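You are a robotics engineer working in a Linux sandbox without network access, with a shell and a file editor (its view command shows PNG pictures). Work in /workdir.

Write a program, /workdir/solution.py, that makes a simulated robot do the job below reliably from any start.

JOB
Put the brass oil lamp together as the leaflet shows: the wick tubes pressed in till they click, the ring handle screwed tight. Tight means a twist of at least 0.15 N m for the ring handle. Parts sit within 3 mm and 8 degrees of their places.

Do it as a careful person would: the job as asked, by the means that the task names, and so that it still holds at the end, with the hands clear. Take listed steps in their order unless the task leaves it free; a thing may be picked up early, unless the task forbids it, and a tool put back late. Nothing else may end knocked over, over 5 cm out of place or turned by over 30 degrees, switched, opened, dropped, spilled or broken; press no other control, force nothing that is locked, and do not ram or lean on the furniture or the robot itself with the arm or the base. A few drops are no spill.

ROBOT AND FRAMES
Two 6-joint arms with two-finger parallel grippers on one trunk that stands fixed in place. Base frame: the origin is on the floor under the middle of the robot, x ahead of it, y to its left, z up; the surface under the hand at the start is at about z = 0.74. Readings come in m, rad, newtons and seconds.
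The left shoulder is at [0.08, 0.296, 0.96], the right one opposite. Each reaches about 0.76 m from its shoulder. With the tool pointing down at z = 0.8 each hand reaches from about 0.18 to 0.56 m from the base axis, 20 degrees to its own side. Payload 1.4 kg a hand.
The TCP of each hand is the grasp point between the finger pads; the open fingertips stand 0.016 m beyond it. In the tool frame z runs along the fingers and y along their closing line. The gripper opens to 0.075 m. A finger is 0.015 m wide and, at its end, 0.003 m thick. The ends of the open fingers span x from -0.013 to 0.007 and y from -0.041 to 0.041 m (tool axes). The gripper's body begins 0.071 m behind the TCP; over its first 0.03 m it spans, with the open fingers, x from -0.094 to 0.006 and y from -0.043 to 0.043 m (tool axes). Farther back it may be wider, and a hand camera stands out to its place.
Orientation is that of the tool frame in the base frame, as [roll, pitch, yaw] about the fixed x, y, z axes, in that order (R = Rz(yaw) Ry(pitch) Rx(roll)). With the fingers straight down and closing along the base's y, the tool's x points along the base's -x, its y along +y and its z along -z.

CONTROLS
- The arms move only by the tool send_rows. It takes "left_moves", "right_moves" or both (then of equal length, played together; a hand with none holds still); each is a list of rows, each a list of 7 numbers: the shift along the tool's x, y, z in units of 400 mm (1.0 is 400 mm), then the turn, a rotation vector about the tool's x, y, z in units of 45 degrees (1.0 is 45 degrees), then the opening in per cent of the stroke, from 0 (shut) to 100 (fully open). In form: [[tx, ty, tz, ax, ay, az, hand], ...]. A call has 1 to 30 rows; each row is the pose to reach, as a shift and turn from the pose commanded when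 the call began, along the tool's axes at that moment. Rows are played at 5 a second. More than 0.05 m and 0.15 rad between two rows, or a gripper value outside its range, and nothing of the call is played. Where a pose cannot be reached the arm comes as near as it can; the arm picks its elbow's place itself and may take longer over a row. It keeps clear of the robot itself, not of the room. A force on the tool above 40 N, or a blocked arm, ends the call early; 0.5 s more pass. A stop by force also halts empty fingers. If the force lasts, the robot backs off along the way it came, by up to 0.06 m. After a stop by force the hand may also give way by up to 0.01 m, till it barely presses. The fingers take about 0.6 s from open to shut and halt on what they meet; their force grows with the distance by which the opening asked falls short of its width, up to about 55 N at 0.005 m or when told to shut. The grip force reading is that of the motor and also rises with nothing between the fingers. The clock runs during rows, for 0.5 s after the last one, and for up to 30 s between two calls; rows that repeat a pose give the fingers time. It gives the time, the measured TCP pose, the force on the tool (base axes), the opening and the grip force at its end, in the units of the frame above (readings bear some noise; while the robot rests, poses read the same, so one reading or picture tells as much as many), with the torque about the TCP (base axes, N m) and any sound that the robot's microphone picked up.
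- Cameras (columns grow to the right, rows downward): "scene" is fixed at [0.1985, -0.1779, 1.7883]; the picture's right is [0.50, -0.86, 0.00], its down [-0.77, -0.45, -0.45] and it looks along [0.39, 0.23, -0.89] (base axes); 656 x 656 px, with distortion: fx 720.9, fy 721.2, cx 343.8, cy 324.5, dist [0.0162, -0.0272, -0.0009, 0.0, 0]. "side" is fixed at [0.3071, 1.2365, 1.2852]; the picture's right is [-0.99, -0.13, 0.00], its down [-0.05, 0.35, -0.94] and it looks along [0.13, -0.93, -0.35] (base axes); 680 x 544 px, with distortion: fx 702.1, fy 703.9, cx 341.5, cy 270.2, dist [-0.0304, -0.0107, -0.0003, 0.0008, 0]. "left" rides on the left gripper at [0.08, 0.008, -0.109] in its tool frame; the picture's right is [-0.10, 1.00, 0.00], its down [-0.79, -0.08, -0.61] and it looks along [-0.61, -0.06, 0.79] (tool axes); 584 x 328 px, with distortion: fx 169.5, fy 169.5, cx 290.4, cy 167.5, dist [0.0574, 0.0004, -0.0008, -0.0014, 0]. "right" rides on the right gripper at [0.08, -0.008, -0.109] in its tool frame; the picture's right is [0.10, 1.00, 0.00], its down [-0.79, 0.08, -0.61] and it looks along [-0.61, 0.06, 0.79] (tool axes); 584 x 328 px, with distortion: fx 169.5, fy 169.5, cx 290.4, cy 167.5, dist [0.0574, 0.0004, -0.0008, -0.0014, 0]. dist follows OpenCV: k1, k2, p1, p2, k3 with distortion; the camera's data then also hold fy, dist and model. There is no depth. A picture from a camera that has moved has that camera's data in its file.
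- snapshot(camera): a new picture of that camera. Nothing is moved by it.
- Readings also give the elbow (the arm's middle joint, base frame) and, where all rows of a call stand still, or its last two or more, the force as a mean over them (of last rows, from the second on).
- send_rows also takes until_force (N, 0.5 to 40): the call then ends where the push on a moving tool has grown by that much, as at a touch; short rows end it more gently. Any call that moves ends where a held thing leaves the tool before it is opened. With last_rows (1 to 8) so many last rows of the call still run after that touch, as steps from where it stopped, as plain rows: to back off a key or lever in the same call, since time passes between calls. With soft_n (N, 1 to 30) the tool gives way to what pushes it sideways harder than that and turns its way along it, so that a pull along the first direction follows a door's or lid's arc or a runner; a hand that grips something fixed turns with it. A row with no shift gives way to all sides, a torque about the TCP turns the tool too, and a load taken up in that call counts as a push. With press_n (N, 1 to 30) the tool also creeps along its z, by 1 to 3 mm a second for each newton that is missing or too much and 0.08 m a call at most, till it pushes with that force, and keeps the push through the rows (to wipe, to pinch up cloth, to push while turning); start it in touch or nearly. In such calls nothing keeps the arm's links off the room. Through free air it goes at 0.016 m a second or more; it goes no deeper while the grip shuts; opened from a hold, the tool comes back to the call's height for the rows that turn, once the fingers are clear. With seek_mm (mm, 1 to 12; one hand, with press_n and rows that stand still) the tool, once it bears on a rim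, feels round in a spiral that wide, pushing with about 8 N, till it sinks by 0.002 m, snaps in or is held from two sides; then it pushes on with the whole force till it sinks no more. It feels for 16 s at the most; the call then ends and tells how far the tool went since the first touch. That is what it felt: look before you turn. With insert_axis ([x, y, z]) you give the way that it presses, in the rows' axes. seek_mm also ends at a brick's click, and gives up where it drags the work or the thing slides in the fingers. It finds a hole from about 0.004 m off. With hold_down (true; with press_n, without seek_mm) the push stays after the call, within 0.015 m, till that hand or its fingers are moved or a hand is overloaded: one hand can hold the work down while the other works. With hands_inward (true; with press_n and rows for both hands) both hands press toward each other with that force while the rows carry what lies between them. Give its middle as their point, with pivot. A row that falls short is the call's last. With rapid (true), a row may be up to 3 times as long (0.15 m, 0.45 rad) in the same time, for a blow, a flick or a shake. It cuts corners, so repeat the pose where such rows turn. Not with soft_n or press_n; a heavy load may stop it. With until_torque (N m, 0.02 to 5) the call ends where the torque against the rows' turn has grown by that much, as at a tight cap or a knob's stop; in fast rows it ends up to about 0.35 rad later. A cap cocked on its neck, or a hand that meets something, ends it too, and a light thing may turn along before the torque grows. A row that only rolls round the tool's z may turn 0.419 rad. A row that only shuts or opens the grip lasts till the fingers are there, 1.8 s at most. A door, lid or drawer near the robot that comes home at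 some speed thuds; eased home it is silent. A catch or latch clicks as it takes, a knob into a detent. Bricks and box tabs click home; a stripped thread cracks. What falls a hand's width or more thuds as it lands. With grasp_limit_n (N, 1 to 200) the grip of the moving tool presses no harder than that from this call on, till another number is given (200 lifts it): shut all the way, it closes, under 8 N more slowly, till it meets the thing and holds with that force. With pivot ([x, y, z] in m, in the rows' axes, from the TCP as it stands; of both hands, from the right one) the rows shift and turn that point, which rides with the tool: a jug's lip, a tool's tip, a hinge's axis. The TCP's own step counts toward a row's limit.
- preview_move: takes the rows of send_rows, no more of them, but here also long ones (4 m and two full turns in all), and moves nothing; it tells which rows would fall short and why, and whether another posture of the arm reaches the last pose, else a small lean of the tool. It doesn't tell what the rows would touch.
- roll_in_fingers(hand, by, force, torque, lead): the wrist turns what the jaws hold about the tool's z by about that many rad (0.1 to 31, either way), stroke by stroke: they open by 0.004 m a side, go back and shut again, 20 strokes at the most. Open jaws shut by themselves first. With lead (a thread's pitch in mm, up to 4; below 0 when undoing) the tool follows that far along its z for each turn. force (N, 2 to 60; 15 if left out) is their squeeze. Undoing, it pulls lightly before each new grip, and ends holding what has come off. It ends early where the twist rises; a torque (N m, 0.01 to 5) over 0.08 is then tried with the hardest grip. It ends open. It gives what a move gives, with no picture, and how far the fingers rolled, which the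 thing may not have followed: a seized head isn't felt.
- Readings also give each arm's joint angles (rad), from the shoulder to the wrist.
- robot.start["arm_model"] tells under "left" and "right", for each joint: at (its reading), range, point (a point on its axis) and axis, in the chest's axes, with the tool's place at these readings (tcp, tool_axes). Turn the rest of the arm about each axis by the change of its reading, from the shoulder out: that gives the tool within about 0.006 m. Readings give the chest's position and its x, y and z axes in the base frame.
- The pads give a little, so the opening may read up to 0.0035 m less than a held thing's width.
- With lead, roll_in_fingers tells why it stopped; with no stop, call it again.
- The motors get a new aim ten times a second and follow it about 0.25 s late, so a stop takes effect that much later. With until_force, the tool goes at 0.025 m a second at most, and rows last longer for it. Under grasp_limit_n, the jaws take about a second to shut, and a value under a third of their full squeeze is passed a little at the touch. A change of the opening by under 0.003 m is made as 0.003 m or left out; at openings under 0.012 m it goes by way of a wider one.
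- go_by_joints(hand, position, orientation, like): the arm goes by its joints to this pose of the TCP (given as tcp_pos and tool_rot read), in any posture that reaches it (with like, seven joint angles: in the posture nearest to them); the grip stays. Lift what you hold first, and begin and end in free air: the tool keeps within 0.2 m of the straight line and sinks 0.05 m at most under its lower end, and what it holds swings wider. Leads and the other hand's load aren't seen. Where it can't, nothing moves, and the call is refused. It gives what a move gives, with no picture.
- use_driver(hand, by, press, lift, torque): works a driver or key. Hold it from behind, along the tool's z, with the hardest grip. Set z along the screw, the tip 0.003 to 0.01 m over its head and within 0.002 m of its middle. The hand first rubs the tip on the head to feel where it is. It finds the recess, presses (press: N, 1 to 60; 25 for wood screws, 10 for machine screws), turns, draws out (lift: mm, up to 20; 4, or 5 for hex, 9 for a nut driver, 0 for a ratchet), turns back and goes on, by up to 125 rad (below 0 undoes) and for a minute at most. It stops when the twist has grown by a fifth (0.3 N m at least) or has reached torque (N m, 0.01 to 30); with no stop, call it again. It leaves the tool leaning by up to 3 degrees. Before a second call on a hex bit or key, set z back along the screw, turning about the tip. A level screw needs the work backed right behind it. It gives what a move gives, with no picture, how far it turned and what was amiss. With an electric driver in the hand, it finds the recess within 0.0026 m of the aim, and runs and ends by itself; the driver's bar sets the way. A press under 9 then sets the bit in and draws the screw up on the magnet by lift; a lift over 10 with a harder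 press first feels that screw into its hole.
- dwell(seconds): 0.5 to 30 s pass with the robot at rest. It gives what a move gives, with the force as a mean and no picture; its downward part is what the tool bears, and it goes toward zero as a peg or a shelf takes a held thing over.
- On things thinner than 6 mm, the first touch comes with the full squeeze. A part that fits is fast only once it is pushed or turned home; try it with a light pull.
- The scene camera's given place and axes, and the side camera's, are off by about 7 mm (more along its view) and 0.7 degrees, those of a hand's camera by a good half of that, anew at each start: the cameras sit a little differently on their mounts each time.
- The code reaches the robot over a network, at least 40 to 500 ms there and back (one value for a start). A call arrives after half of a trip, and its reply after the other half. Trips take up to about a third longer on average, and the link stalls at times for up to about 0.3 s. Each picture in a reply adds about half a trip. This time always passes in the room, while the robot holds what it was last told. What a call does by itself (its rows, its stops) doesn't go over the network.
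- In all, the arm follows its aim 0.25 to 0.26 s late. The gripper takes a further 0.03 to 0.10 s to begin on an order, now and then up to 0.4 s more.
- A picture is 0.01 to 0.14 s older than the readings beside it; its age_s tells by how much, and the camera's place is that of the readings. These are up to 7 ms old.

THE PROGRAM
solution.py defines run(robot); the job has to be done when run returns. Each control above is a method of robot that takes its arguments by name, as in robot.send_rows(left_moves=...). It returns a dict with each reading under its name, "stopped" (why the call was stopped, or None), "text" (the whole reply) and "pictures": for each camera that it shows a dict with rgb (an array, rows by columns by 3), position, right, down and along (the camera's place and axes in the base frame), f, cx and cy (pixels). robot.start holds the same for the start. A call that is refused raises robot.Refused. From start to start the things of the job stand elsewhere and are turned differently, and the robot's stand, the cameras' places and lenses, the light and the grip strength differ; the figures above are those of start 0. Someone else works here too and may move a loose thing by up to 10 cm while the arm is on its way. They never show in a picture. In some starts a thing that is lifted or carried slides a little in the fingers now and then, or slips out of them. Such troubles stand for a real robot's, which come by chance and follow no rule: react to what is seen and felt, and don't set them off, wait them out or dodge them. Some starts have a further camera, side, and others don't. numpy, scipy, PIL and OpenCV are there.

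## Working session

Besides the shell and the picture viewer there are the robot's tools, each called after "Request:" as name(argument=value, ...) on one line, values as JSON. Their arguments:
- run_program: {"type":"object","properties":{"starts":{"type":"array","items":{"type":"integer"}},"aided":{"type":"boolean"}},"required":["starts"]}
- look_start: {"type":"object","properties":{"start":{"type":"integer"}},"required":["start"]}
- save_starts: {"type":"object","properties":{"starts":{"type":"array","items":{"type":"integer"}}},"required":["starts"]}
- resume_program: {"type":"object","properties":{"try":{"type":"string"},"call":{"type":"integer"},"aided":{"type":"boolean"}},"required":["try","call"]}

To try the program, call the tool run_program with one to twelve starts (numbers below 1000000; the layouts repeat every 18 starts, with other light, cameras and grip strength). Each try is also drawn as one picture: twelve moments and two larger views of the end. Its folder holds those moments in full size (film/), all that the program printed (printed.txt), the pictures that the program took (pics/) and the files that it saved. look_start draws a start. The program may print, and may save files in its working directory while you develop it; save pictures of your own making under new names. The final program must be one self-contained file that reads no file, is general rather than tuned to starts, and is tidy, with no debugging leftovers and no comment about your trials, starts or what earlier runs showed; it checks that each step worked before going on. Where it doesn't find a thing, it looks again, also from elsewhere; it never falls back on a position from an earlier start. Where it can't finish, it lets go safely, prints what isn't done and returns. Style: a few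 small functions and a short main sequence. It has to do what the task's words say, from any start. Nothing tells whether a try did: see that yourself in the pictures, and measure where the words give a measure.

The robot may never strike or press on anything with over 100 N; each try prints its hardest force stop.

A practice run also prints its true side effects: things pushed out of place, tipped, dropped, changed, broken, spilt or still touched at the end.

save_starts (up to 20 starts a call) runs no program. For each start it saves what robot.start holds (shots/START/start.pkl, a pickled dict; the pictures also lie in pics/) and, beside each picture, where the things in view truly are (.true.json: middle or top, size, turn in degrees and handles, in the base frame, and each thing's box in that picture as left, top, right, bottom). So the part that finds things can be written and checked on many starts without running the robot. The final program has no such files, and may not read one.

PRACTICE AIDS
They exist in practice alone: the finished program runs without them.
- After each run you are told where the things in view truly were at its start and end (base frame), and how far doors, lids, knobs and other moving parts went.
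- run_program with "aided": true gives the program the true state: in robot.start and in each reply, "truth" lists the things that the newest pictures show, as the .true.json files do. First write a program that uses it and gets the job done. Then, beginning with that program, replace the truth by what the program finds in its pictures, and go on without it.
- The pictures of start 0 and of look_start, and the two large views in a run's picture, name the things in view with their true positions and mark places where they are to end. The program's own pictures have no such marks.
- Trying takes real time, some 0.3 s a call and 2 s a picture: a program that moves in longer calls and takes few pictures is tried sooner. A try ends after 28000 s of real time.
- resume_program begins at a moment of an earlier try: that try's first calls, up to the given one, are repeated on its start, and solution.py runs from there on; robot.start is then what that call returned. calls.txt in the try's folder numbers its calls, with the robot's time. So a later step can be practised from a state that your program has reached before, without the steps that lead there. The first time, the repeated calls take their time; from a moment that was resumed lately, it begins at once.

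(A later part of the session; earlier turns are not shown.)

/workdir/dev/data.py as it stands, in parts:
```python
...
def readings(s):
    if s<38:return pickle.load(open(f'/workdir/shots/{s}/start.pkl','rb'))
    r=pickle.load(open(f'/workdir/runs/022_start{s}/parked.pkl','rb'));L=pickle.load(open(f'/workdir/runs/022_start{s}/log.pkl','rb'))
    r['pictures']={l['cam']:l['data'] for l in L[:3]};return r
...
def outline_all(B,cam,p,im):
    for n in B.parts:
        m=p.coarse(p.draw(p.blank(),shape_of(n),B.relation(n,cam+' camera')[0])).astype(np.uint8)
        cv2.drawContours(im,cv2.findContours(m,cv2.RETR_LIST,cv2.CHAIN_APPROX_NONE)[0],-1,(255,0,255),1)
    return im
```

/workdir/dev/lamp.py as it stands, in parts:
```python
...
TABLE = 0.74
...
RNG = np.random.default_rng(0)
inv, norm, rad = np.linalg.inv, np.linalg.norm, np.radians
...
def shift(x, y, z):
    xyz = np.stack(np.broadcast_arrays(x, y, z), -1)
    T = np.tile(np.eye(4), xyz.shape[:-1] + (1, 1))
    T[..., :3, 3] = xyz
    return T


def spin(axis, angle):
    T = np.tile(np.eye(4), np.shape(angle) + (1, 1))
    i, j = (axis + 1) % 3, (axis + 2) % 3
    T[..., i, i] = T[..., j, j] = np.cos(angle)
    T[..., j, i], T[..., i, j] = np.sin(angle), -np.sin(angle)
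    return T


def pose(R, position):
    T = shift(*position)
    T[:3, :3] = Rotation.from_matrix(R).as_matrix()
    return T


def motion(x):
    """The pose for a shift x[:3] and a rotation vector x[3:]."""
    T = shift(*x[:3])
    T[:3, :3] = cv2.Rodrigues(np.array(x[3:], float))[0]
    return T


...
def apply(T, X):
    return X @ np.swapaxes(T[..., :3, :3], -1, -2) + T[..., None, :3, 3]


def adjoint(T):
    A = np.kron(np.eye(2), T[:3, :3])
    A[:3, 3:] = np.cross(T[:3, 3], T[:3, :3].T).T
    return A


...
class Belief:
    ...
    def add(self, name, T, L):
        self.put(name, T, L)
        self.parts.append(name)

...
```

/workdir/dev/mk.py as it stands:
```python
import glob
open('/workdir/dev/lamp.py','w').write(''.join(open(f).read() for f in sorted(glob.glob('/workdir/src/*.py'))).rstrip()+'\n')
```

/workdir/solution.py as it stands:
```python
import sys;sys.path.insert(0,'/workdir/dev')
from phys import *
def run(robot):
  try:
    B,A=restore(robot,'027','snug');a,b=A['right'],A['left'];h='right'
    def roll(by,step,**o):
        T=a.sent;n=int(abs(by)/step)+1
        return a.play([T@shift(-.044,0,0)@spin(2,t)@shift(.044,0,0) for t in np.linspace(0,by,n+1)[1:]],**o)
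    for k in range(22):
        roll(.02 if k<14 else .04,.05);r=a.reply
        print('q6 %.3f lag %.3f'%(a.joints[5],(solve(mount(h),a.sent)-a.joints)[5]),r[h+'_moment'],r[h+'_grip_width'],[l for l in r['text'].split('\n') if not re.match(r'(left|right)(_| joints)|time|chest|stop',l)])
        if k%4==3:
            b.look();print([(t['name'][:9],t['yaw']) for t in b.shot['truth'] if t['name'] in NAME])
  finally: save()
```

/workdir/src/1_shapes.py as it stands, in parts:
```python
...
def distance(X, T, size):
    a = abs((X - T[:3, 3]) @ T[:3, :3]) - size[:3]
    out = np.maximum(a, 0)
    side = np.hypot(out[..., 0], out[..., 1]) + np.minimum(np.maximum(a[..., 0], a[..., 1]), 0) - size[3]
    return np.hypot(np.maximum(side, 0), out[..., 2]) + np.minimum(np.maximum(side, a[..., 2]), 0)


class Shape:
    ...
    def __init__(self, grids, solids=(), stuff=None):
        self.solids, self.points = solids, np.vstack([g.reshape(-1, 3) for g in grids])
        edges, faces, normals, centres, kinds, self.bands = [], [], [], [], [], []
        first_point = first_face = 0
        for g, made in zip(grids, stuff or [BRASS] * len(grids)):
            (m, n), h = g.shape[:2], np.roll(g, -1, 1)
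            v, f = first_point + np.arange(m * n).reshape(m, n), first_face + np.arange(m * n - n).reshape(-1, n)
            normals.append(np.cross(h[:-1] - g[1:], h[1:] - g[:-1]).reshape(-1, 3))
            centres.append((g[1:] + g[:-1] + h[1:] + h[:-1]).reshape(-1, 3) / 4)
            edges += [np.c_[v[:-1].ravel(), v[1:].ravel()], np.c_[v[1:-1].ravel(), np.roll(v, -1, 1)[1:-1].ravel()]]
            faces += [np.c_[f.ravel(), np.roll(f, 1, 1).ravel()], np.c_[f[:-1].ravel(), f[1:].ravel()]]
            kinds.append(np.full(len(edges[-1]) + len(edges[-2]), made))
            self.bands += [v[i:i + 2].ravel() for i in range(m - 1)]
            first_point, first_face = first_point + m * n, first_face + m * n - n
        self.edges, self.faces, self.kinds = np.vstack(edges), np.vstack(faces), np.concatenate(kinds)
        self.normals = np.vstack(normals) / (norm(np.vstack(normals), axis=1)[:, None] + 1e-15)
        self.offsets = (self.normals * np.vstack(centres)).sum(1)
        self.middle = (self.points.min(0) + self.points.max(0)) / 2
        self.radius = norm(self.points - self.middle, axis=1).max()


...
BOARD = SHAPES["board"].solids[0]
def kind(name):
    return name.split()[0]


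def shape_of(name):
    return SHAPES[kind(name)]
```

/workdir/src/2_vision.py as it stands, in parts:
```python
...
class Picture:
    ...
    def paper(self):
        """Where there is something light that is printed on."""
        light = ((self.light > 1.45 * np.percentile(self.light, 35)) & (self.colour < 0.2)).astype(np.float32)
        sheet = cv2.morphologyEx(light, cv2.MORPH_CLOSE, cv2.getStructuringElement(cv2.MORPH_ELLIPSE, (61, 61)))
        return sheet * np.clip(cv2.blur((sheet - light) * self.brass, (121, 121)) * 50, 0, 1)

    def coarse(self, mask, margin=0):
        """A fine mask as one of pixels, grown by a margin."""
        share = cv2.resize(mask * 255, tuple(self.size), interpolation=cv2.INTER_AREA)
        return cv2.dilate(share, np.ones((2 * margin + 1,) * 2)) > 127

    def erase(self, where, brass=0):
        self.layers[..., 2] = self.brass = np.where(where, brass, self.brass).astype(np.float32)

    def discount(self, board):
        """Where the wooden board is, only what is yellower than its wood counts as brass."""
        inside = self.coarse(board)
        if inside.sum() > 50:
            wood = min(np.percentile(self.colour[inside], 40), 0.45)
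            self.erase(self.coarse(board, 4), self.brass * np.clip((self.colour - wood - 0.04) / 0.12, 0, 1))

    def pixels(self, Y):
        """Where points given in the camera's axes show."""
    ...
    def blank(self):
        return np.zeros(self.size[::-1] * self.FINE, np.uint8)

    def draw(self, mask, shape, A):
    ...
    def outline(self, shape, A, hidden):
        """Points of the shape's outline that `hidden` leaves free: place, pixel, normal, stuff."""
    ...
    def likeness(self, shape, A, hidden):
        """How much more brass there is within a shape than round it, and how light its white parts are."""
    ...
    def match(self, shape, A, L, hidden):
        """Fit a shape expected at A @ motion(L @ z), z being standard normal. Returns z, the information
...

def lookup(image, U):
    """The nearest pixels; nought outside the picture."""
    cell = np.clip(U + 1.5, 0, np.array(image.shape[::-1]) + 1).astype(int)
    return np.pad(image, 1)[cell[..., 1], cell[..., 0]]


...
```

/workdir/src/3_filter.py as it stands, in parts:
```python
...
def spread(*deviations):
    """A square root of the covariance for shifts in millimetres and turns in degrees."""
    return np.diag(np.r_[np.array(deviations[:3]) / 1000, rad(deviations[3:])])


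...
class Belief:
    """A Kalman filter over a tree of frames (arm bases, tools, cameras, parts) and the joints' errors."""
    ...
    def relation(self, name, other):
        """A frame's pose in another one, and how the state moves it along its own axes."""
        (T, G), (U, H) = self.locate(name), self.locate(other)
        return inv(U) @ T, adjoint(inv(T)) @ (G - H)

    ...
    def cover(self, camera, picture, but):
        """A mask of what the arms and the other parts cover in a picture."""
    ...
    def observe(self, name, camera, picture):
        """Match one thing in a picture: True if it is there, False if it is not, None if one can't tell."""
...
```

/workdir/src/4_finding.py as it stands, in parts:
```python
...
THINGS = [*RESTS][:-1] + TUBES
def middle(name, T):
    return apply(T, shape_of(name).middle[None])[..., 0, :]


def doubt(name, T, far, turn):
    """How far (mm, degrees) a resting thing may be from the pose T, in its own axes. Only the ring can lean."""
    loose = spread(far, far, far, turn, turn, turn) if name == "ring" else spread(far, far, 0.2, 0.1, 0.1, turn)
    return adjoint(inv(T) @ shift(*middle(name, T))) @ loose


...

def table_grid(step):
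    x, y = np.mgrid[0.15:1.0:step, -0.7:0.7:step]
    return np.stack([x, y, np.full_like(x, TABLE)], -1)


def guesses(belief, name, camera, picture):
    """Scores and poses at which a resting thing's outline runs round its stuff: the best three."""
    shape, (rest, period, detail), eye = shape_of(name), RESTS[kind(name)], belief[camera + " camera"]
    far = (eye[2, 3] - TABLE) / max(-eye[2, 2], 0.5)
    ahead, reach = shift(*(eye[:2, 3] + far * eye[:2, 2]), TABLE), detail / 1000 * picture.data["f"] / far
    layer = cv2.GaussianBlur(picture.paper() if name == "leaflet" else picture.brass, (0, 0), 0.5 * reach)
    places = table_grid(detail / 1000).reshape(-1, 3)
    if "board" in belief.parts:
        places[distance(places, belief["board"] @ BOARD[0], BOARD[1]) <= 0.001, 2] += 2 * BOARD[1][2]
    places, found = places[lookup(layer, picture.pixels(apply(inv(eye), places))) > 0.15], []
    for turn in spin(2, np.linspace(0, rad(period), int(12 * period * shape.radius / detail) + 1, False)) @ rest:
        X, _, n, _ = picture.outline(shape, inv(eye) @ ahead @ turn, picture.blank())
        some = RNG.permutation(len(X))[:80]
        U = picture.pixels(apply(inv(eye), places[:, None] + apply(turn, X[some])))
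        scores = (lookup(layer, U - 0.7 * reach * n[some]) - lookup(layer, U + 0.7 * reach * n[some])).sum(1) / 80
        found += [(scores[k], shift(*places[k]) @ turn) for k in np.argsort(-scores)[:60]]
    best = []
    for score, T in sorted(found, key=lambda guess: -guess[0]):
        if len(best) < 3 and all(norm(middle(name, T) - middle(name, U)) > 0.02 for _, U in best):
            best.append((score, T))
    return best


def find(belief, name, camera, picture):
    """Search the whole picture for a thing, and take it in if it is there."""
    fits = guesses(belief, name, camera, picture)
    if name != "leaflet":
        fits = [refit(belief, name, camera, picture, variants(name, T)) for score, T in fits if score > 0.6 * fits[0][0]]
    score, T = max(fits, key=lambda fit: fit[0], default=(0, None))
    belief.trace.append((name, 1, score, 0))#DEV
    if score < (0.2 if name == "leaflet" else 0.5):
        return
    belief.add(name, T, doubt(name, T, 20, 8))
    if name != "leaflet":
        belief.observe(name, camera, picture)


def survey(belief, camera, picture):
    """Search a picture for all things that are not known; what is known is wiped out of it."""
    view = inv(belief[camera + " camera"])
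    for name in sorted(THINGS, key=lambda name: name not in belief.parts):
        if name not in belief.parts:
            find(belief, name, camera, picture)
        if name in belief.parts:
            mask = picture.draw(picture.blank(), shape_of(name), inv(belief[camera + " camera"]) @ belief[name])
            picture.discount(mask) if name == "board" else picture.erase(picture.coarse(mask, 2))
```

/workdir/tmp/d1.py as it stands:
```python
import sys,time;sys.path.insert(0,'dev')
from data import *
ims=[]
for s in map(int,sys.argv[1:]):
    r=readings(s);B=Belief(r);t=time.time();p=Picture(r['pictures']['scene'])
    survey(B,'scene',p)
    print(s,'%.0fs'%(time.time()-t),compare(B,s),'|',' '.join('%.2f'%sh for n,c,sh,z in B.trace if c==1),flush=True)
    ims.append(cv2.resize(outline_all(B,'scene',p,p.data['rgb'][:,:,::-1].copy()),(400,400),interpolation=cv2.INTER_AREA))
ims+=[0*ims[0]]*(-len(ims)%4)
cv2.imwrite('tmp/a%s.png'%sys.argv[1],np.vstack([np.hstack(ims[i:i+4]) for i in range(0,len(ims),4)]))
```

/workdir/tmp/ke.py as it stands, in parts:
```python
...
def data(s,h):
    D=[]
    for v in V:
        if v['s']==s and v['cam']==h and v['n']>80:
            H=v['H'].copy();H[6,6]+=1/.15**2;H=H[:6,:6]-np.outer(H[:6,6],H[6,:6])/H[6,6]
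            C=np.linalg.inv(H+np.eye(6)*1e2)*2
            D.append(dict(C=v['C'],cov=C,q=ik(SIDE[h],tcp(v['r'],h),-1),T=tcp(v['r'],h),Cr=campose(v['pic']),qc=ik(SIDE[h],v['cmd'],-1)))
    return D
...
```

View /workdir/tmp/a.png

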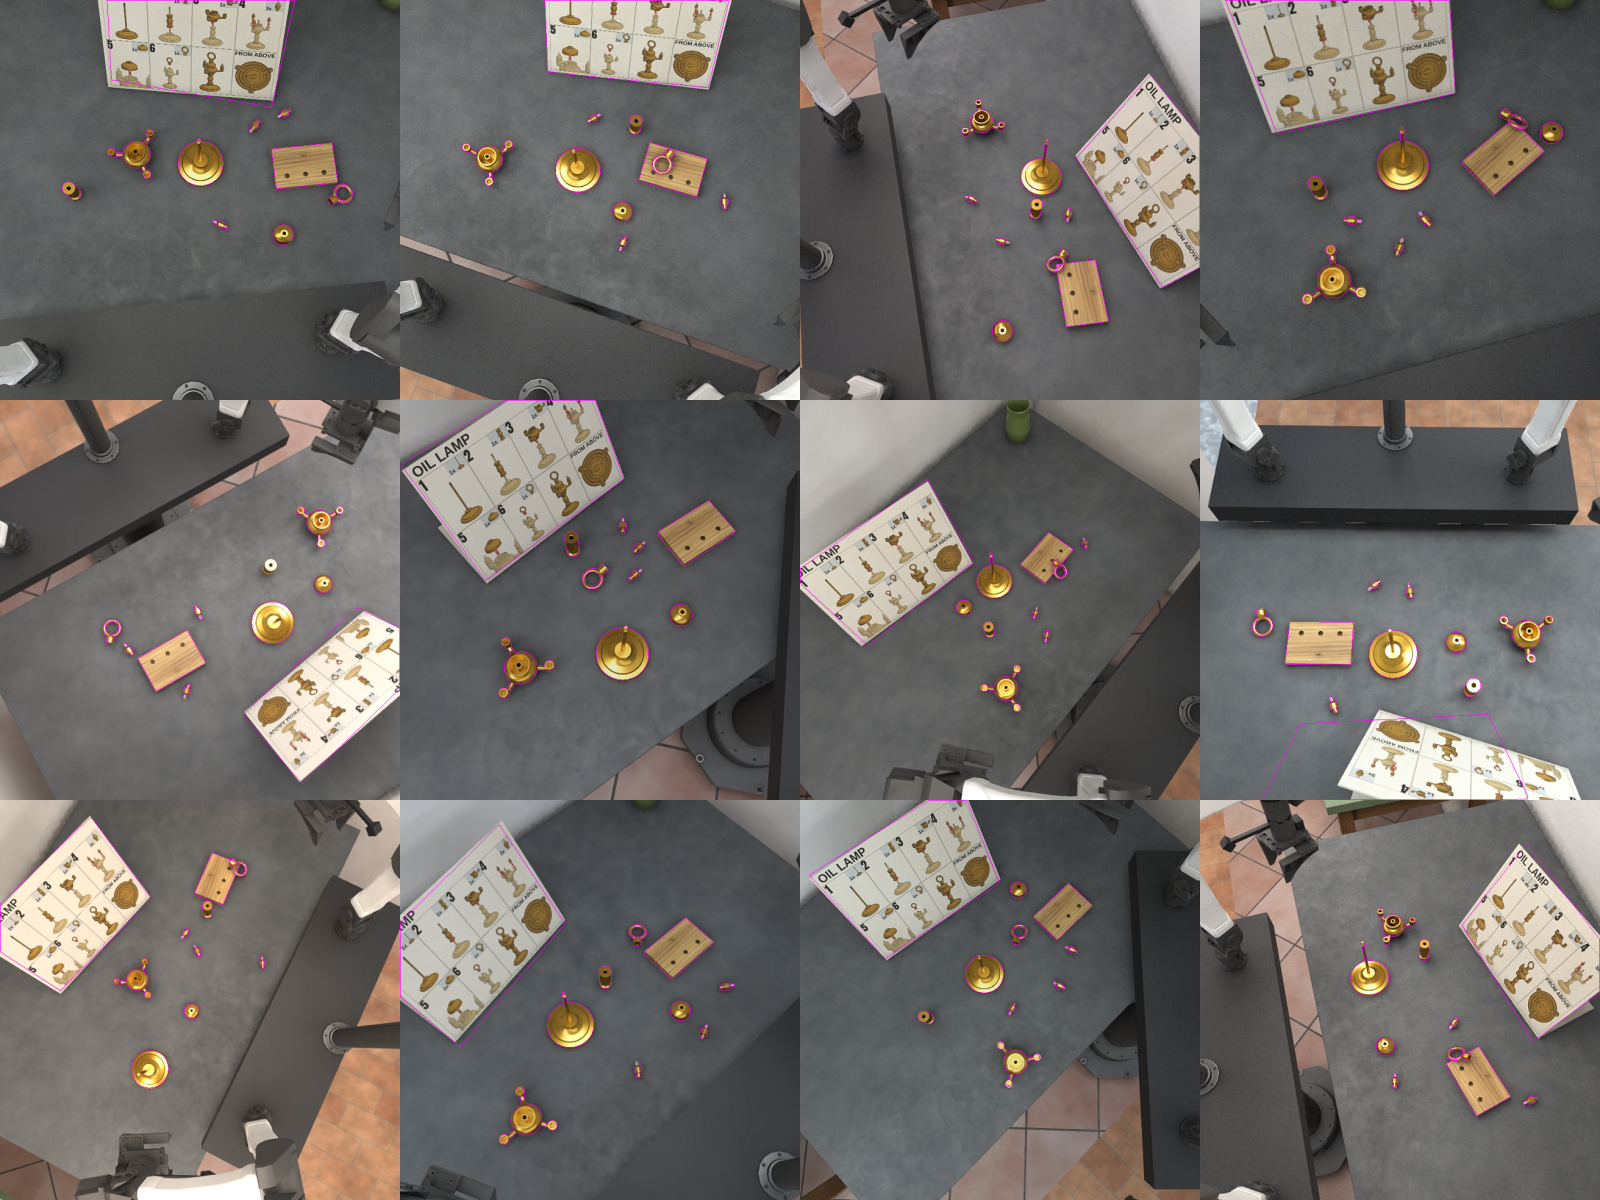

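```bash
cd /workdir; python - <<'E'
p='src/1_shapes.py';s=open(p).read()
s=s.replace("self.middle = (self.points.min(0) + self.points.max(0)) / 2","self.middle = (self.points.min(0) + self.points.max(0)) * [0, 0.5, 0.5]")
open(p,'w').write(s)
p='src/2_vision.py';s=open(p).read()
s=s.replace('''    """The nearest pixels; nought outside the picture."""
    cell = np.clip(U + 1.5, 0, np.array(image.shape[::-1]) + 1).astype(int)
    return np.pad(image, 1)[cell[..., 1], cell[..., 0]]
''','''    cell = np.clip(U + 0.5, 0, np.array(image.shape[::-1]) - 1).astype(int)
    return image[cell[..., 1], cell[..., 0]]
''')
s=s.replace('''cv2.MORPH_CLOSE, cv2.getStructuringElement(cv2.MORPH_ELLIPSE, (61, 61)))''','''cv2.MORPH_CLOSE, disc(30))''')
s=s.replace('''    def coarse(self''','''    def glare(self, size):
        """Where brass mirrors a lamp: white patches beside it, of that radius at least."""
        white = cv2.morphologyEx((self.light > 225).astype(np.uint8), cv2.MORPH_CLOSE, disc(size))
        return cv2.morphologyEx(white, cv2.MORPH_OPEN, disc(size)) * cv2.dilate(self.brass, disc(4 * size)) > 0.7

    def coarse(self''')
s=s.replace("cv2.dilate(share, np.ones((2 * margin + 1,) * 2)) > 127","cv2.dilate(share, disc(margin)) > 127")
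s=s.replace('''def lookup(''','''def disc(radius):
    return cv2.getStructuringElement(cv2.MORPH_ELLIPSE, (2 * round(radius) + 1,) * 2)


def lookup(''')
open(p,'w').write(s)
p='src/4_finding.py';s=open(p).read()
a=s.index("def doubt(");b=s.index("def table_grid")
s=s[:a]+'''def propped(belief, name, T):
    """Whether this is a ring that may lean on the board."""
    return name == "ring" and ("board" not in belief.parts or
                               distance(middle(name, T), belief["board"] @ BOARD[0], BOARD[1]) < 0.035)


def doubt(belief, name, T, far, turn):
    """How far (mm, degrees) a resting thing may be from the pose T, in its own axes."""
    height, tilt = (min(far, 8), turn) if propped(belief, name, T) else (0.3, 1) if name == "ring" else (0.2, 0.1)
    return adjoint(inv(T) @ shift(*middle(name, T))) @ spread(far, far, height, tilt, tilt, turn)


def variants(belief, name, T):
    """The poses that are easily taken for T."""
    turns, centre = [np.eye(4)], shift(0, 0, 0.015 if kind(name) == "tube" else 0.031)
    if kind(name) == "tube":
        turns.append(inv(T) @ shift(*T[:3, 3]) @ spin(2, np.pi) @ shift(*-T[:3, 3]) @ T)
    if propped(belief, name, T):
        turns = [spin(2, rad(roll)) @ spin(0, rad(tilt)) for roll in range(-60, 91, 30) for tilt in (-20, 0, 20)]
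    return T @ centre @ np.array(turns) @ inv(centre)


def refit(belief, name, camera, picture, guess):
    """The score and pose of the best fit of a resting thing near a guess."""
    shape, view, fits = shape_of(name), inv(belief[camera + " camera"]), []
    hidden = belief.cover(camera, picture, name)
    for T in variants(belief, name, guess):
        L = doubt(belief, name, T, 4, 11)
        z, _, share, _ = picture.match(shape, view @ T, L, hidden)
        T = T @ motion(L @ z)
        fits.append(((share + picture.likeness(shape, view @ T, hidden)) / 2, T))
    return max(fits, key=lambda fit: fit[0])


'''+s[b:]
s=s.replace("refit(belief, name, camera, picture, variants(name, T))","refit(belief, name, camera, picture, T)").replace("doubt(name, T, 20, 8)","doubt(belief, name, T, 20, 8)")
s=s.replace('''    places, found = places[lookup(layer, picture.pixels(apply(inv(eye), places))) > 0.15], []
''','''    U = picture.pixels(apply(inv(eye), places))
    places, found = places[(lookup(layer, U) > 0.15) & ((U > 0) & (U < picture.size)).all(1)], []
''')
s=s.replace('''    view = inv(belief[camera + " camera"])
    for name in sorted(THINGS''','''    picture.erase(picture.glare(0.005 * picture.data["f"] / (picture.pose[2, 3] - TABLE)), 1)
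    for name in sorted(THINGS''')
open(p,'w').write(s)
E
python dev/mk.py
export OMP_NUM_THREADS=1 OPENBLAS_NUM_THREADS=1; python tmp/d1.py 38 39 40 41 42 43 `seq 0 18` > tmp/o1.txt & python tmp/d1.py 44 45 46 47 48 49 `seq 19 37`; wait; cat tmp/o1.txt
```

```text
44 3s fo:27/0 bo:27/0 fo:29/0 ri:26/6 co:25/0 st:26/0 tu:25/7 tu:25/2 tu:24/3 | 0.46 0.93 0.84 0.81 0.80 0.88 0.92 0.83 0.77 0.78
45 2s fo:5/0 bo:2/0 fo:9/0 ri:2/1 co:4/0 st:3/0 tu:4/8 tu:4/12 tu:4/15 | 0.43 0.84 0.88 0.81 0.93 0.98 0.96 0.77 0.64 0.62
46 5s fo:8/0 bo:7/0 fo:6/0 ri:7/0 co:8/0 st:11/0 tu:7/2 tu:4/4 tu:3/11 | 0.48 0.97 0.91 0.86 0.90 0.98 0.94 0.82 0.73 0.78
47 3s fo:14/0 fo:17/0 ri:10/9 co:6/0 st:15/0 tu:7/2 tu:4/0 tu:6/0 | 0.46 0.88 0.80 0.86 0.80 0.96 0.89 0.98 0.92 0.90
48 4s fo:10/0 bo:11/0 fo:3/0 ri:10/8 co:7/0 st:6/0 tu:7/2 tu:10/7 tu:4/2 | 0.54 0.92 0.82 0.84 0.80 0.96 0.93 0.88 0.90 0.88
49 2s le:12/0 fo:7/0 bo:4/0 fo:12/0 ri:4/1 co:9/0 st:10/0 tu:8/3 tu:5/4 tu:7/7 | 0.38 0.96 0.80 0.84 0.84 0.92 0.90 0.87 0.83 0.74
19 2s fo:6/0 bo:4/0 fo:8/0 ri:3/2 co:1/0 st:9/0 tu:3/0 tu:5/4 tu:4/0 | 0.42 0.79 0.93 0.88 0.82 0.94 0.95 0.95 0.90 0.92
20 4s fo:20/0 board:MISSING font:MISSING ri:535/57!!! co:13/0 st:18/0 tu:22/3 tu:21/0 tu:12/1 | 0.54 0.95 0.13 0.46 0.53 0.94 0.91 0.83 0.84 0.75
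21 4s fo:9/0 bo:10/0 fo:11/0 ri:8/3 co:10/0 st:6/0 tu:6/5 tu:9/3 tu:10/4 | 0.30 0.97 0.85 0.83 0.71 0.88 0.80 0.87 0.75 0.74
22 3s fo:10/0 bo:7/0 fo:11/0 ri:14/6 co:5/0 st:7/0 tu:9/1 tu:7/6 tu:8/1 | 0.42 0.96 0.82 0.77 0.82 0.87 0.75 0.83 0.79 0.78
23 3s fo:6/0 bo:0/0 font:MISSING ri:8/7 co:0/0 st:9/0 tu:9/3 tu:7/2 tu:6/8 | 0.53 0.95 0.90 0.40 0.85 0.97 0.97 0.88 0.87 0.82
24 2s le:8/-1 fo:4/0 bo:8/0 fo:4/0 ri:8/0 co:5/0 st:3/0 tu:5/5 tu:8/2 tu:7/0 | 0.58 0.93 0.78 0.81 0.86 0.95 0.94 0.88 0.90 0.79
25 2s fo:15/0 bo:15/0 fo:17/0 ri:18/3 co:14/0 st:19/0 tu:18/4 tu:16/2 tu:17/0 | 0.40 0.97 0.90 0.80 0.74 0.94 0.89 0.79 0.79 0.73
26 4s fo:5/0 bo:14/0 fo:1/0 ri:12/4 co:5/0 st:10/0 tu:7/3 tu:8/6 tu:11/1 | 0.53 0.86 0.72 0.85 0.87 0.95 0.96 0.86 0.79 0.78
27 3s fo:4/0 board:MISSING fo:2/1 ring:MISSING co:8/0 st:7/0 tu:9/3 tu:4/3 tube 3:MISSING | 0.49 0.78 0.27 0.71 0.45 0.98 0.96 0.78 0.73 0.00
28 7s fo:5/0 bo:5/0 fo:2/1 ri:5/1 co:8/0 st:7/0 tu:0/4 tu:4/9 tube 3:MISSING | 0.43 0.93 0.96 0.84 0.93 0.98 0.94 0.87 0.75 0.00
29 4s fo:20/0 fo:23/0 ri:11/8 co:13/0 st:20/0 tu:13/2 tu:12/1 tu:7/3 | 0.54 0.96 0.80 0.82 0.81 0.93 0.98 0.91 0.88 0.83
30 3s fo:2/0 bo:2/0 font:MISSING ri:9/16 co:1/0 st:3/0 tu:3/0 tu:3/4 tu:144/171!!! | 0.50 0.90 0.84 0.46 0.82 0.88 0.93 0.86 0.78 0.69
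31 3s le:11/0 fo:19/0 bo:22/0 fo:15/0 ri:26/28!!! co:16/0 st:18/0 tu:21/6 tu:18/5 tu:15/6 | 0.53 0.98 0.91 0.85 0.71 0.82 0.90 0.83 0.78 0.74
32 3s fo:20/0 bo:18/0 fo:16/0 ri:26/6 co:16/0 st:19/0 tu:19/1 tu:17/0 tube 3:MISSING | 0.50 0.85 0.73 0.84 0.79 0.96 0.90 0.83 0.72 0.00
33 4s le:8/0 fo:16/0 board:MISSING fo:16/0 ri:13/13 cover:MISSING st:16/0 tu:11/3 tu:12/10 tu:14/11 | 0.46 0.90 0.42 0.85 0.90 0.47 0.96 0.77 0.69 0.61
34 2s fo:11/0 bo:9/0 fo:8/0 ri:8/0 cover:MISSING st:6/0 tu:4/0 tu:4/2 tu:8/9 | 0.44 0.95 0.94 0.86 0.94 0.49 0.92 0.81 0.80 0.65
35 3s fo:5/0 bo:5/0 fo:6/0 ri:6/1 co:3/0 st:2/0 tu:5/0 tu:4/1 tu:3/2 | 0.34 0.87 0.82 0.81 0.91 0.97 0.95 0.91 0.91 0.84
36 3s fo:9/0 fo:9/0 ri:11/51!!! co:6/0 st:7/0 tu:8/3 tu:3/11 tu:7/2 | 0.48 0.93 0.91 0.78 0.95 0.89 0.96 0.84 0.75 0.70
37 2s fo:1/0 bo:3/0 font:MISSING ri:3/1 co:6/0 st:5/0 tu:3/1 tu:2/4 tu:1/5 | 0.48 0.83 0.82 0.20 0.83 0.91 0.91 0.91 0.89 0.86
38 3s fo:11/0 bo:13/0 fo:10/0 ri:14/4 co:8/0 st:10/0 tu:8/1 tu:14/2 tu:13/2 | 0.42 0.88 0.81 0.89 0.90 0.97 0.96 0.93 0.88 0.91
39 3s fo:2/0 bo:0/0 fo:3/0 ri:2/5 co:1/0 st:1/0 tu:1/1 tu:0/1 tu:2/8 | 0.53 0.89 0.89 0.87 0.71 0.96 0.91 0.91 0.87 0.80
40 3s fo:11/0 bo:12/0 fo:9/0 ri:15/1 co:8/0 st:9/0 tu:10/4 tu:6/2 tu:5/0 | 0.40 0.91 0.80 0.84 0.80 0.91 0.94 0.94 0.89 0.81
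41 3s fo:8/0 bo:6/0 fo:7/0 ri:15/28!!! co:6/0 st:10/0 tu:6/6 tu:5/9 tu:6/9 | 0.58 0.92 0.80 0.81 0.80 0.94 0.89 0.84 0.77 0.71
42 2s le:12/-1 fo:7/0 bo:4/0 fo:9/0 ri:5/0 co:8/0 st:7/0 tu:5/0 tu:5/8 tu:3/7 | 0.53 0.95 0.92 0.78 0.82 0.92 0.77 0.84 0.80 0.80
43 2s fo:2/0 bo:3/0 fo:6/0 ri:5/1 co:1/0 st:6/0 tu:2/0 tu:5/0 tu:3/6 | 0.43 0.88 0.95 0.85 0.87 0.99 0.89 0.89 0.82 0.80
0 3s fo:26/0 font:MISSING ri:25/1 co:23/0 st:25/0 tu:19/7 tu:22/2 tu:299/132!!! | 0.47 0.79 0.90 0.38 0.92 0.96 0.90 0.83 0.83 0.71
1 2s fo:6/0 bo:8/0 fo:5/0 ri:8/2 co:8/0 st:9/0 tu:6/0 tu:8/5 tu:7/5 | 0.43 0.83 0.90 0.85 0.72 0.95 0.93 0.87 0.79 0.80
2 3s fo:7/0 bo:10/0 fo:6/0 ri:12/2 co:9/0 st:4/0 tu:10/3 tu:10/0 tu:7/4 | 0.39 0.98 0.70 0.82 0.89 0.91 0.93 0.93 0.91 0.75
3 3s fo:1/0 bo:1/0 font:MISSING ri:2/5 co:3/0 st:0/0 tu:2/0 tu:0/1 tu:2/4 | 0.44 0.97 0.87 0.31 0.73 0.94 0.93 0.84 0.84 0.80
4 3s fo:13/0 bo:6/0 font:MISSING ri:14/3 co:5/0 st:9/0 tu:9/0 tu:7/5 tu:9/7 | 0.44 0.90 0.69 0.21 0.82 0.94 0.92 0.90 0.83 0.79
5 4s fo:4/0 bo:3/0 fo:10/0 ri:2/9 co:3/0 st:7/0 tu:8/0 tu:6/3 tu:6/11 | 0.49 0.81 0.85 0.85 0.80 0.93 0.92 0.90 0.75 0.66
6 2s le:8/-1 fo:2/0 bo:4/0 fo:3/0 ri:6/0 co:1/0 st:2/0 tu:5/1 tu:4/2 tu:1/7 | 0.46 0.86 0.79 0.85 0.86 0.90 0.96 0.77 0.80 0.73
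7 3s foot:MISSING bo:3/0 fo:8/0 ri:7/1 co:4/0 st:7/0 tu:5/1 tu:7/6 tu:5/4 | 0.57 0.47 0.90 0.86 0.80 0.97 0.93 0.90 0.89 0.87
8 3s foot:MISSING bo:28/0 fo:23/0 ri:29/26!!! co:22/0 st:26/0 tu:24/2 tu:24/10 tu:24/5 | 0.45 0.28 0.83 0.89 0.83 0.92 0.90 0.91 0.86 0.82
9 4s fo:6/0 board:MISSING font:MISSING ri:228/168!!! cover:MISSING st:3/0 tu:3/0 tu:5/4 tu:249/128!!! | 0.48 0.75 0.12 0.29 0.52 0.33 0.96 0.85 0.69 0.71
10 4s fo:7/0 bo:10/0 fo:7/0 ri:9/1 co:11/0 st:5/0 tu:7/3 tu:9/3 tube 3:MISSING | 0.51 0.93 0.92 0.88 0.89 0.94 0.94 0.91 0.72 0.00
11 4s fo:13/0 fo:17/0 ri:7/7 co:4/0 st:14/0 tu:7/3 tu:2/1 tu:8/2 | 0.52 0.90 0.79 0.81 0.81 0.90 0.97 0.91 0.81 0.81
12 3s fo:9/0 bo:5/0 font:MISSING ri:8/7 co:10/0 st:11/0 tu:8/6 tu:10/6 tu:155/152!!! | 0.46 0.97 0.84 0.22 0.82 0.86 0.94 0.89 0.80 0.83
13 2s le:12/0 fo:4/0 bo:0/0 fo:11/0 ri:1/1 co:8/0 st:8/0 tu:3/0 tu:3/2 tu:5/1 | 0.37 0.97 0.92 0.77 0.87 0.91 0.86 0.89 0.86 0.82
14 3s fo:7/0 bo:9/0 fo:3/0 ring:MISSING co:152/0!!! stem:MISSING tu:4/0 tu:7/0 tu:4/4 | 0.47 0.93 0.85 0.85 0.49 0.52 0.00 0.95 0.93 0.91
15 2s le:7/0 fo:13/0 bo:12/0 fo:10/-2 ri:11/4 co:15/0 st:11/0 tu:15/2 tu:15/1 tu:12/2 | 0.59 0.99 0.81 0.61 0.75 0.86 0.95 0.88 0.85 0.82
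16 3s fo:8/0 bo:10/0 fo:6/0 ri:28/152!!! co:8/0 st:7/0 tu:8/2 tu:7/0 tu:7/0 | 0.44 0.91 0.94 0.89 0.62 0.99 0.85 0.97 0.89 0.91
17 2s fo:7/0 bo:11/0 font:MISSING ri:9/3 co:9/0 st:5/0 tu:6/0 tu:5/2 tu:10/9 | 0.47 0.98 0.89 0.18 0.83 0.96 0.90 0.89 0.92 0.78
18 3s fo:28/0 fo:32/0 ri:25/1 co:27/0 st:29/0 tu:27/1 tu:22/4 tu:27/7 | 0.54 0.90 0.90 0.87 0.91 0.91 0.89 0.88 0.88 0.77
```

```bash
cd /workdir
for r in 016 017 018 019 020; do echo "## $r"; cat runs/${r}_start*/solution.py | head -40; done; cat runs/018*/printed.txt | cut -c1-220
```

```text
## 016
import sys;sys.path.insert(0,'/workdir/dev')
from phys import *
def run(robot):
  try:
    B,A=begin(robot,shift(.33,-.05 if S==34 else 0,TABLE))
    if S==34:return
    mount_on(A,'stem','foot',shift(0,0,.194),.159,25)
    mount_on(A,'font','foot',shift(0,0,.194),.089,0)
    for a in A.values():park(a)
    keep('font',B,A)
  finally: save()
import sys;sys.path.insert(0,'/workdir/dev')
from phys import *
def run(robot):
  try:
    B,A=begin(robot,shift(.33,-.05 if S==34 else 0,TABLE))
    if S==34:return
    mount_on(A,'stem','foot',shift(0,0,.194),.159,25)
    mount_on(A,'font','foot',shift(0,0,.194),.089,0)
    for a in A.values():park(a)
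    keep('font',B,A)
  finally: save()
## 017
import sys;sys.path.insert(0,'/workdir/dev')
from phys import *
def run(robot):
  try:
    B,A=restore(robot,'016','font')
    A['left'].look('scene')
    opts=[]
    for t in('tube 1','tube 2','tube 3'):
        for k in range(3):
            p=plan(B,t,B['font']@SOCKETS[k]@shift(0,0,-.006),.036,prefer=50)
            print(t,k,p and (round(p[0],2),p[1],p[4]))
            if p:opts.append((p[0],t,k))
    _,t,k=max(opts)
    B.loosen('font',spread(.1,.1,.1,.1,.1,1))
    a,b=mount_on(A,t,'font',SOCKETS[k],.005,50)
    keep('tube',B,A)
  finally: save()
## 018
import sys;sys.path.insert(0,'/workdir/dev')
from phys import *
def run(robot):
  try:
    B,A=restore(robot,'017','tube');a,b=A['left'],A['right']
    hold=shift(0,0,.038)@spin(1,rad(-10))@DOWN@shift(0,0,-.016)
    a.grip(0)
    sc,T=best_turn(B,'left',B['tube 3'],hold,.04,0,B.solids(['tube 3']));print(sc,T)
    a.travel(B.aim('left',raised(T,.04)));a.look()
    a.approach(raised(T,.005),.025,.001);a.look();b.look()
    a.lower(raised(T,-.002),.004);said(a);b.look()
    q=a.joints+0;base=solve(mount('left'),a.sent)
    for F in(3,6,9,12,15,18,21,24,27,30):
        dq=weight_torques(q,(F/9.81,np.array([0,0,.016])))[1]/a.STIFFNESS
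        a.play([chain(mount('left'),base+dq)[6]]*3);print(F,(B['left'][:3,3]-T[:3,3])*1000);said(a)
        if 'lick' in a.reply['text']:print(a.reply['text']);break
    b.look();tell(b.shot,'tube','font')
    a.follow([base],.01);a.lower(raised(T,.04));b.look();tell(b.shot,'tube','font');a.look()
    keep('click',B,A)
  finally: save()
## 019
import sys;sys.path.insert(0,'/workdir/dev')
from phys import *
def run(robot):
  try:
    B,A=restore(robot,'018','click');a,b=A['left'],A['right']
    mount_on(A,'cover','foot',shift(0,0,.194),.033,0)
    for a in A.values():park(a)
    keep('cover',B,A)
  finally: save()
## 020
import sys;sys.path.insert(0,'/workdir/dev')
from phys import *
def run(robot):
  try:
    B,A=restore(robot,'018','click');a,b=A['left'],A['right']
    a.call('dwell',seconds=.5)
    for a in A.values():a.relax();a.trim*=0
    a.lower(raised(B['right'],.04))
    B.put('cover',shift(.649,-.298,TABLE),prior('cover',2))
    mount_on(A,'cover','foot',shift(0,0,.194),.033,0)
    for a in A.values():park(a)
    keep('cover',B,A)
  finally: save()
-0.2243564246797743 [[-0.7333  0.6682  0.1256  0.3031]
 [ 0.6552  0.7439 -0.132   0.0562]
 [-0.1817 -0.0145 -0.9833  0.9353]
 [ 0.      0.      0.      1.    ]]
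   > None [] w 0.0 g 39.3 F [-0.3, -0.6, 3.5] M [-0.01, 0.04, 0.05]
3 [-0.7001  1.5024  0.6028]
   > None [] w 0.0 g 39.4 F [1.3, -1.3, 7.5] M [0.04, 0.04, 0.04]
6 [-0.7841  1.8041 -0.0098]
   > None [] w 0.0 g 39.5 F [1.2, -1.1, 8.5] M [0.06, 0.03, 0.01]
9 [-1.2573  1.6827 -0.4798]
   > None [] w 0.0 g 39.3 F [-0.9, 1.3, 9.8] M [0.05, -0.03, 0.0]
12 [-1.536   1.7785 -0.9685]
   > None [] w 0.0 g 39.0 F [0.0, -1.3, 13.6] M [0.02, 0.02, -0.01]
15 [-1.6465  1.8792 -2.2337]
   > None ['heard: snap'] w 0.0 g 39.1 F [-0.1, -0.1, 15.8] M [0.02, 0.03, 0.0]
18 [-2.1296  1.658  -2.611 ]
   > None [] w 0.0 g 39.3 F [-1.2, 0.7, 18.6] M [0.02, 0.01, -0.03]
21 [-2.3906  1.4469 -2.776 ]
   > None [] w 0.0 g 39.6 F [-0.6, 0.3, 20.3] M [0.05, 0.04, -0.01]
24 [-3.6015  2.6137 -4.6224]
   > None [] w 0.0 g 39.4 F [-0.1, 0.5, 23.5] M [0.01, 0.01, 0.0]
27 [-4.3512  2.2199 -6.0091]
   > None [] w 0.0 g 39.2 F [1.8, -1.1, 26.7] M [0.05, 0.04, -0.03]
30 [-4.9185  2.2842 -8.2948]
   > None [] w 0.0 g 39.2 F [-0.1, 0.2, 27.1] M [-0.08, -0.03, -0.06]
  pic 5
   TRUE oil font [0.349, -0.001, 0.873] yaw 87.0 tilt 1 [0.843, 0.904] 
   TRUE wick tube [0.306, 0.054, 0.898] yaw 65.0 tilt 2 [0.878, 0.917] 
   TRUE wick tube [0.39, 0.12, 0.749] yaw -34.0 tilt 90 [0.74, 0.758] 
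   TRUE wick tube [0.434, 0.054, 0.749] yaw 22.0 tilt 90 [0.74, 0.758] 
  pic 6
   TRUE oil font [0.349, -0.001, 0.873] yaw 88.0 tilt 0 [0.845, 0.901] 
   TRUE wick tube [0.306, 0.053, 0.899] yaw 65.0 tilt 0 [0.88, 0.918] 
   TRUE wick tube [0.39, 0.12, 0.749] yaw -34.0 tilt 90 [0.74, 0.758] 
   TRUE wick tube [0.434, 0.054, 0.749] yaw 22.0 tilt 90 [0.74, 0.758] 
Traceback (most recent call last):
  File "solution.py", line 19, in run
    keep('click',B,A)
    ~~~~^^^^^^^^^^^^^
  File "/workdir/dev/phys.py", line 57, in keep
    pickle.dump((B,{h:(a.sent,a.opening,a.trim) for h,a in A.items()}),open(f'state_{tag}.pkl','wb'));print('STATE',tag,'time',max(a.reply['time'] for a in A.values()))
                                                                                                                               ~~~^^^^^^^^^^^^^^^^^^^^^^^^^^^^^^^^^^^^^
  File "/workdir/dev/phys.py", line 57, in <genexpr>
    pickle.dump((B,{h:(a.sent,a.opening,a.trim) for h,a in A.items()}),open(f'state_{tag}.pkl','wb'));print('STATE',tag,'time',max(a.reply['time'] for a in A.values()))
                                                                                                                                   ^^^^^^^
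AttributeError: 'Arm' object has no attribute 'reply'
```

```bash
cd /workdir; cp -r src tmp/src_bak1; cat > src/4_finding.py <<'E'
# ---------------------------------------------------------------- finding things

def lying(height, tilt, anchor):
    return shift(0, 0, height / 1000) @ spin(0, rad(tilt)) @ shift(0, 0, -anchor / 1000)


RESTS = {  # how a thing rests, the turn after which it looks the same (degrees), the size of its details (mm)
    "leaflet": (np.eye(4), 360, 15),
    "foot": (np.eye(4), 0, 5),
    "board": (np.eye(4), 180, 7),
    "font": (np.eye(4), 120, 4),
    "ring": (lying(11, 98, 8), 360, 3),
    "cover": (np.eye(4), 0, 3),
    "stem": (np.eye(4), 0, 3),
    "tube": (lying(9, 90, 17), 360, 2.5),
}
TUBES = ["tube 1", "tube 2", "tube 3"]
THINGS = [*RESTS][:-1] + TUBES
PARTS = ["foot", "stem", "font", *TUBES, "cover", "ring"]


def middle(name, T):
    return apply(T, shape_of(name).middle[None])[..., 0, :]


def from_board(belief, points):
    return distance(points, belief["board"] @ BOARD[0], BOARD[1]) if "board" in belief.parts else points[..., 2]


def propped(belief, name, T):
    """Whether this is a ring that may lean on the board."""
    return name == "ring" and from_board(belief, middle(name, T)) < 0.035


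def doubt(belief, name, T, far, turn):
    """How far (mm, degrees) a resting thing may be from the pose T, in its own axes."""
    height, tilt = (min(far, 8), turn) if propped(belief, name, T) else (0.3, 1) if name == "ring" else (0.2, 0.1)
    return adjoint(inv(T) @ shift(*middle(name, T))) @ spread(far, far, height, tilt, tilt, turn)


def variants(belief, name, T):
    """The poses that are easily taken for T."""
    turns, centre = [np.eye(4)], shift(0, 0, 0.015 if name in TUBES else 0.031)
    if name in TUBES:
        turns.append(spin(0, np.pi))
    if propped(belief, name, T):
        turns = [spin(2, rad(roll)) @ spin(0, rad(tilt)) for roll in range(-60, 91, 30) for tilt in (-20, 0, 20)]
    return T @ centre @ np.array(turns) @ inv(centre)


def refit(belief, name, camera, picture, guess):
    """The score and pose of the best fit of a resting thing near a guess."""
    shape, view, fits = shape_of(name), inv(belief[camera + " camera"]), []
    hidden = belief.cover(camera, picture, name)
    for T in variants(belief, name, guess):
        L = doubt(belief, name, T, 4, 11)
        z, _, share, _ = picture.match(shape, view @ T, L, hidden)
        T = T @ motion(L @ z)
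        fits.append(((share + picture.likeness(shape, view @ T, hidden)) / 2, T))
    return max(fits, key=lambda fit: fit[0])


def table_grid(step):
    x, y = np.mgrid[0.15:1.0:step, -0.7:0.7:step]
    return np.stack([x, y, np.full_like(x, TABLE)], -1)


def guesses(belief, name, camera, picture, near):
    """Scores and poses at which a resting thing's outline runs round its stuff: the best three."""
    shape, (rest, period, detail), eye = shape_of(name), RESTS[kind(name)], belief[camera + " camera"]
    places = table_grid(detail / 1000).reshape(-1, 3)
    if near is None:
        near = eye[:3, 3] + eye[:3, 2] * (eye[2, 3] - TABLE) / max(-eye[2, 2], 0.5)
    else:
        places = places[norm((places - near)[:, :2], axis=1) < 0.14]
    reach = detail / 1000 * picture.data["f"] / norm(near - eye[:3, 3])
    layer = cv2.GaussianBlur(picture.paper() if name == "leaflet" else picture.brass, (0, 0), 0.5 * reach)
    places[from_board(belief, places) < 0.001, 2] += 2 * BOARD[1][2]
    U = picture.pixels(apply(inv(eye), places))
    places, found, best = places[(lookup(layer, U) > 0.15) & ((U > 0) & (U < picture.size)).all(1)], [], []
    for turn in spin(2, np.linspace(0, rad(period), int(12 * period * shape.radius / detail) + 1, False)) @ rest:
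        X, _, n, _ = picture.outline(shape, inv(eye) @ shift(*near[:2], TABLE) @ turn, picture.blank())
        some = RNG.permutation(len(X))[:80]
        U, step = picture.pixels(apply(inv(eye), places[:, None] + apply(turn, X[some]))), 0.7 * reach * n[some]
        scores = (lookup(layer, U - step) - lookup(layer, U + step)).sum(1) / max(len(some), 30)
        found += [(scores[k], shift(*places[k]) @ turn) for k in np.argsort(-scores)[:60]]
    for score, T in sorted(found, key=lambda guess: -guess[0]):
        if len(best) < 3 and all(norm(middle(name, T) - middle(name, U)) > 0.02 for _, U in best):
            best.append((score, T))
    return [guess for guess in best if guess[0] > 0.5 * best[0][0]]


def find(belief, name, camera, picture, last=None):
    """Search a picture for a thing, all over or near its last pose, and take it in if it is there."""
    fits = guesses(belief, name, camera, picture, None if last is None else middle(name, last))
    if name != "leaflet":
        starts = [T for _, T in fits] + ([] if last is None else [last])
        fits = [refit(belief, name, camera, picture, T) for T in starts]
    fits = [(score + 0.15 * (last is not None and norm(middle(name, T) - middle(name, last)) < 0.03), T)
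            for score, T in fits if score > (0.2 if name == "leaflet" else 0.57)]
    belief.trace.append((name, 1, max([f[0] for f in fits], default=0), 0))#DEV
    if fits:
        T = max(fits, key=lambda fit: fit[0])[1]
        belief.add(name, T, doubt(belief, name, T, 20, 8))
        if name != "leaflet":
            belief.observe(name, camera, picture)


def survey(belief, camera, picture, wanted, last=None):
    """Wipe the known things out of a picture and search it for the wanted ones, the large ones first."""
    picture.erase(picture.glare(0.005 * picture.data["f"] / (picture.pose[2, 3] - TABLE)), 1)
    for name in sorted(THINGS, key=lambda name: name not in belief.parts):
        if name in wanted and name not in belief.parts:
            find(belief, name, camera, picture, last)
            if name not in belief.parts and name in PARTS:
                return
        if name in belief.parts:
            mask = picture.draw(picture.blank(), shape_of(name), belief.relation(name, camera + " camera")[0])
            picture.discount(mask) if name == "board" else picture.erase(picture.coarse(mask, 2))


def table_room(belief, picture):
    """Places on the table, and how far round each the scene camera shows table."""
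    places, view = table_grid(0.005), inv(belief["scene camera"])
    level = np.log(cv2.GaussianBlur(picture.light, (0, 0), 1.5) + 10)
    bare = np.uint8((cv2.morphologyEx(level, cv2.MORPH_GRADIENT, disc(2)) < 0.12) & (abs(picture.colour) < 0.15))
    things = np.vstack([apply(view @ belief[name], shape_of(name).points) for name in belief.parts])
    hull = cv2.fillConvexPoly(0 * bare, cv2.convexHull(picture.pixels(things).astype(np.int32)), 1)
    bare = np.pad((bare | cv2.dilate(hull, disc(9)))[1:-1, 1:-1], 1)
    room = cv2.distanceTransform(lookup(bare, picture.pixels(apply(view, places))), cv2.DIST_L2, 5) * 0.005
    return places[::2, ::2].reshape(-1, 3), room[::2, ::2].ravel()
E
cat > tmp/t1.py <<'E'
import sys,time;sys.path.insert(0,'dev')
from data import *
ims=[]
for s in range(38,50):
    r=readings(s);B=Belief(r);t=time.time();p=Picture(r['pictures']['scene'])
    survey(B,'scene',p,THINGS);pl,room=table_room(B,p)
    im=outline_all(B,'scene',p,p.data['rgb'][:,:,::-1].copy())
    for u in p.pixels(apply(inv(B['scene camera']),pl[(room>.075)&(pl[:,0]<.45)])):cv2.circle(im,tuple(u.astype(int)),1,(0,255,0),-1)
    ims.append(cv2.resize(im,(330,330),interpolation=cv2.INTER_AREA));pickle.dump((B,pl,room),open(f'tmp/B{s}.pkl','wb'))
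cv2.imwrite('tmp/a.png',np.vstack([np.hstack(ims[i:i+4]) for i in range(0,len(ims),4)]))
E
sed -i "s/survey(B,'scene',p)/survey(B,'scene',p,THINGS)/" tmp/d1.py; python dev/mk.py; python tmp/t1.py
```

```text
(no output)
```

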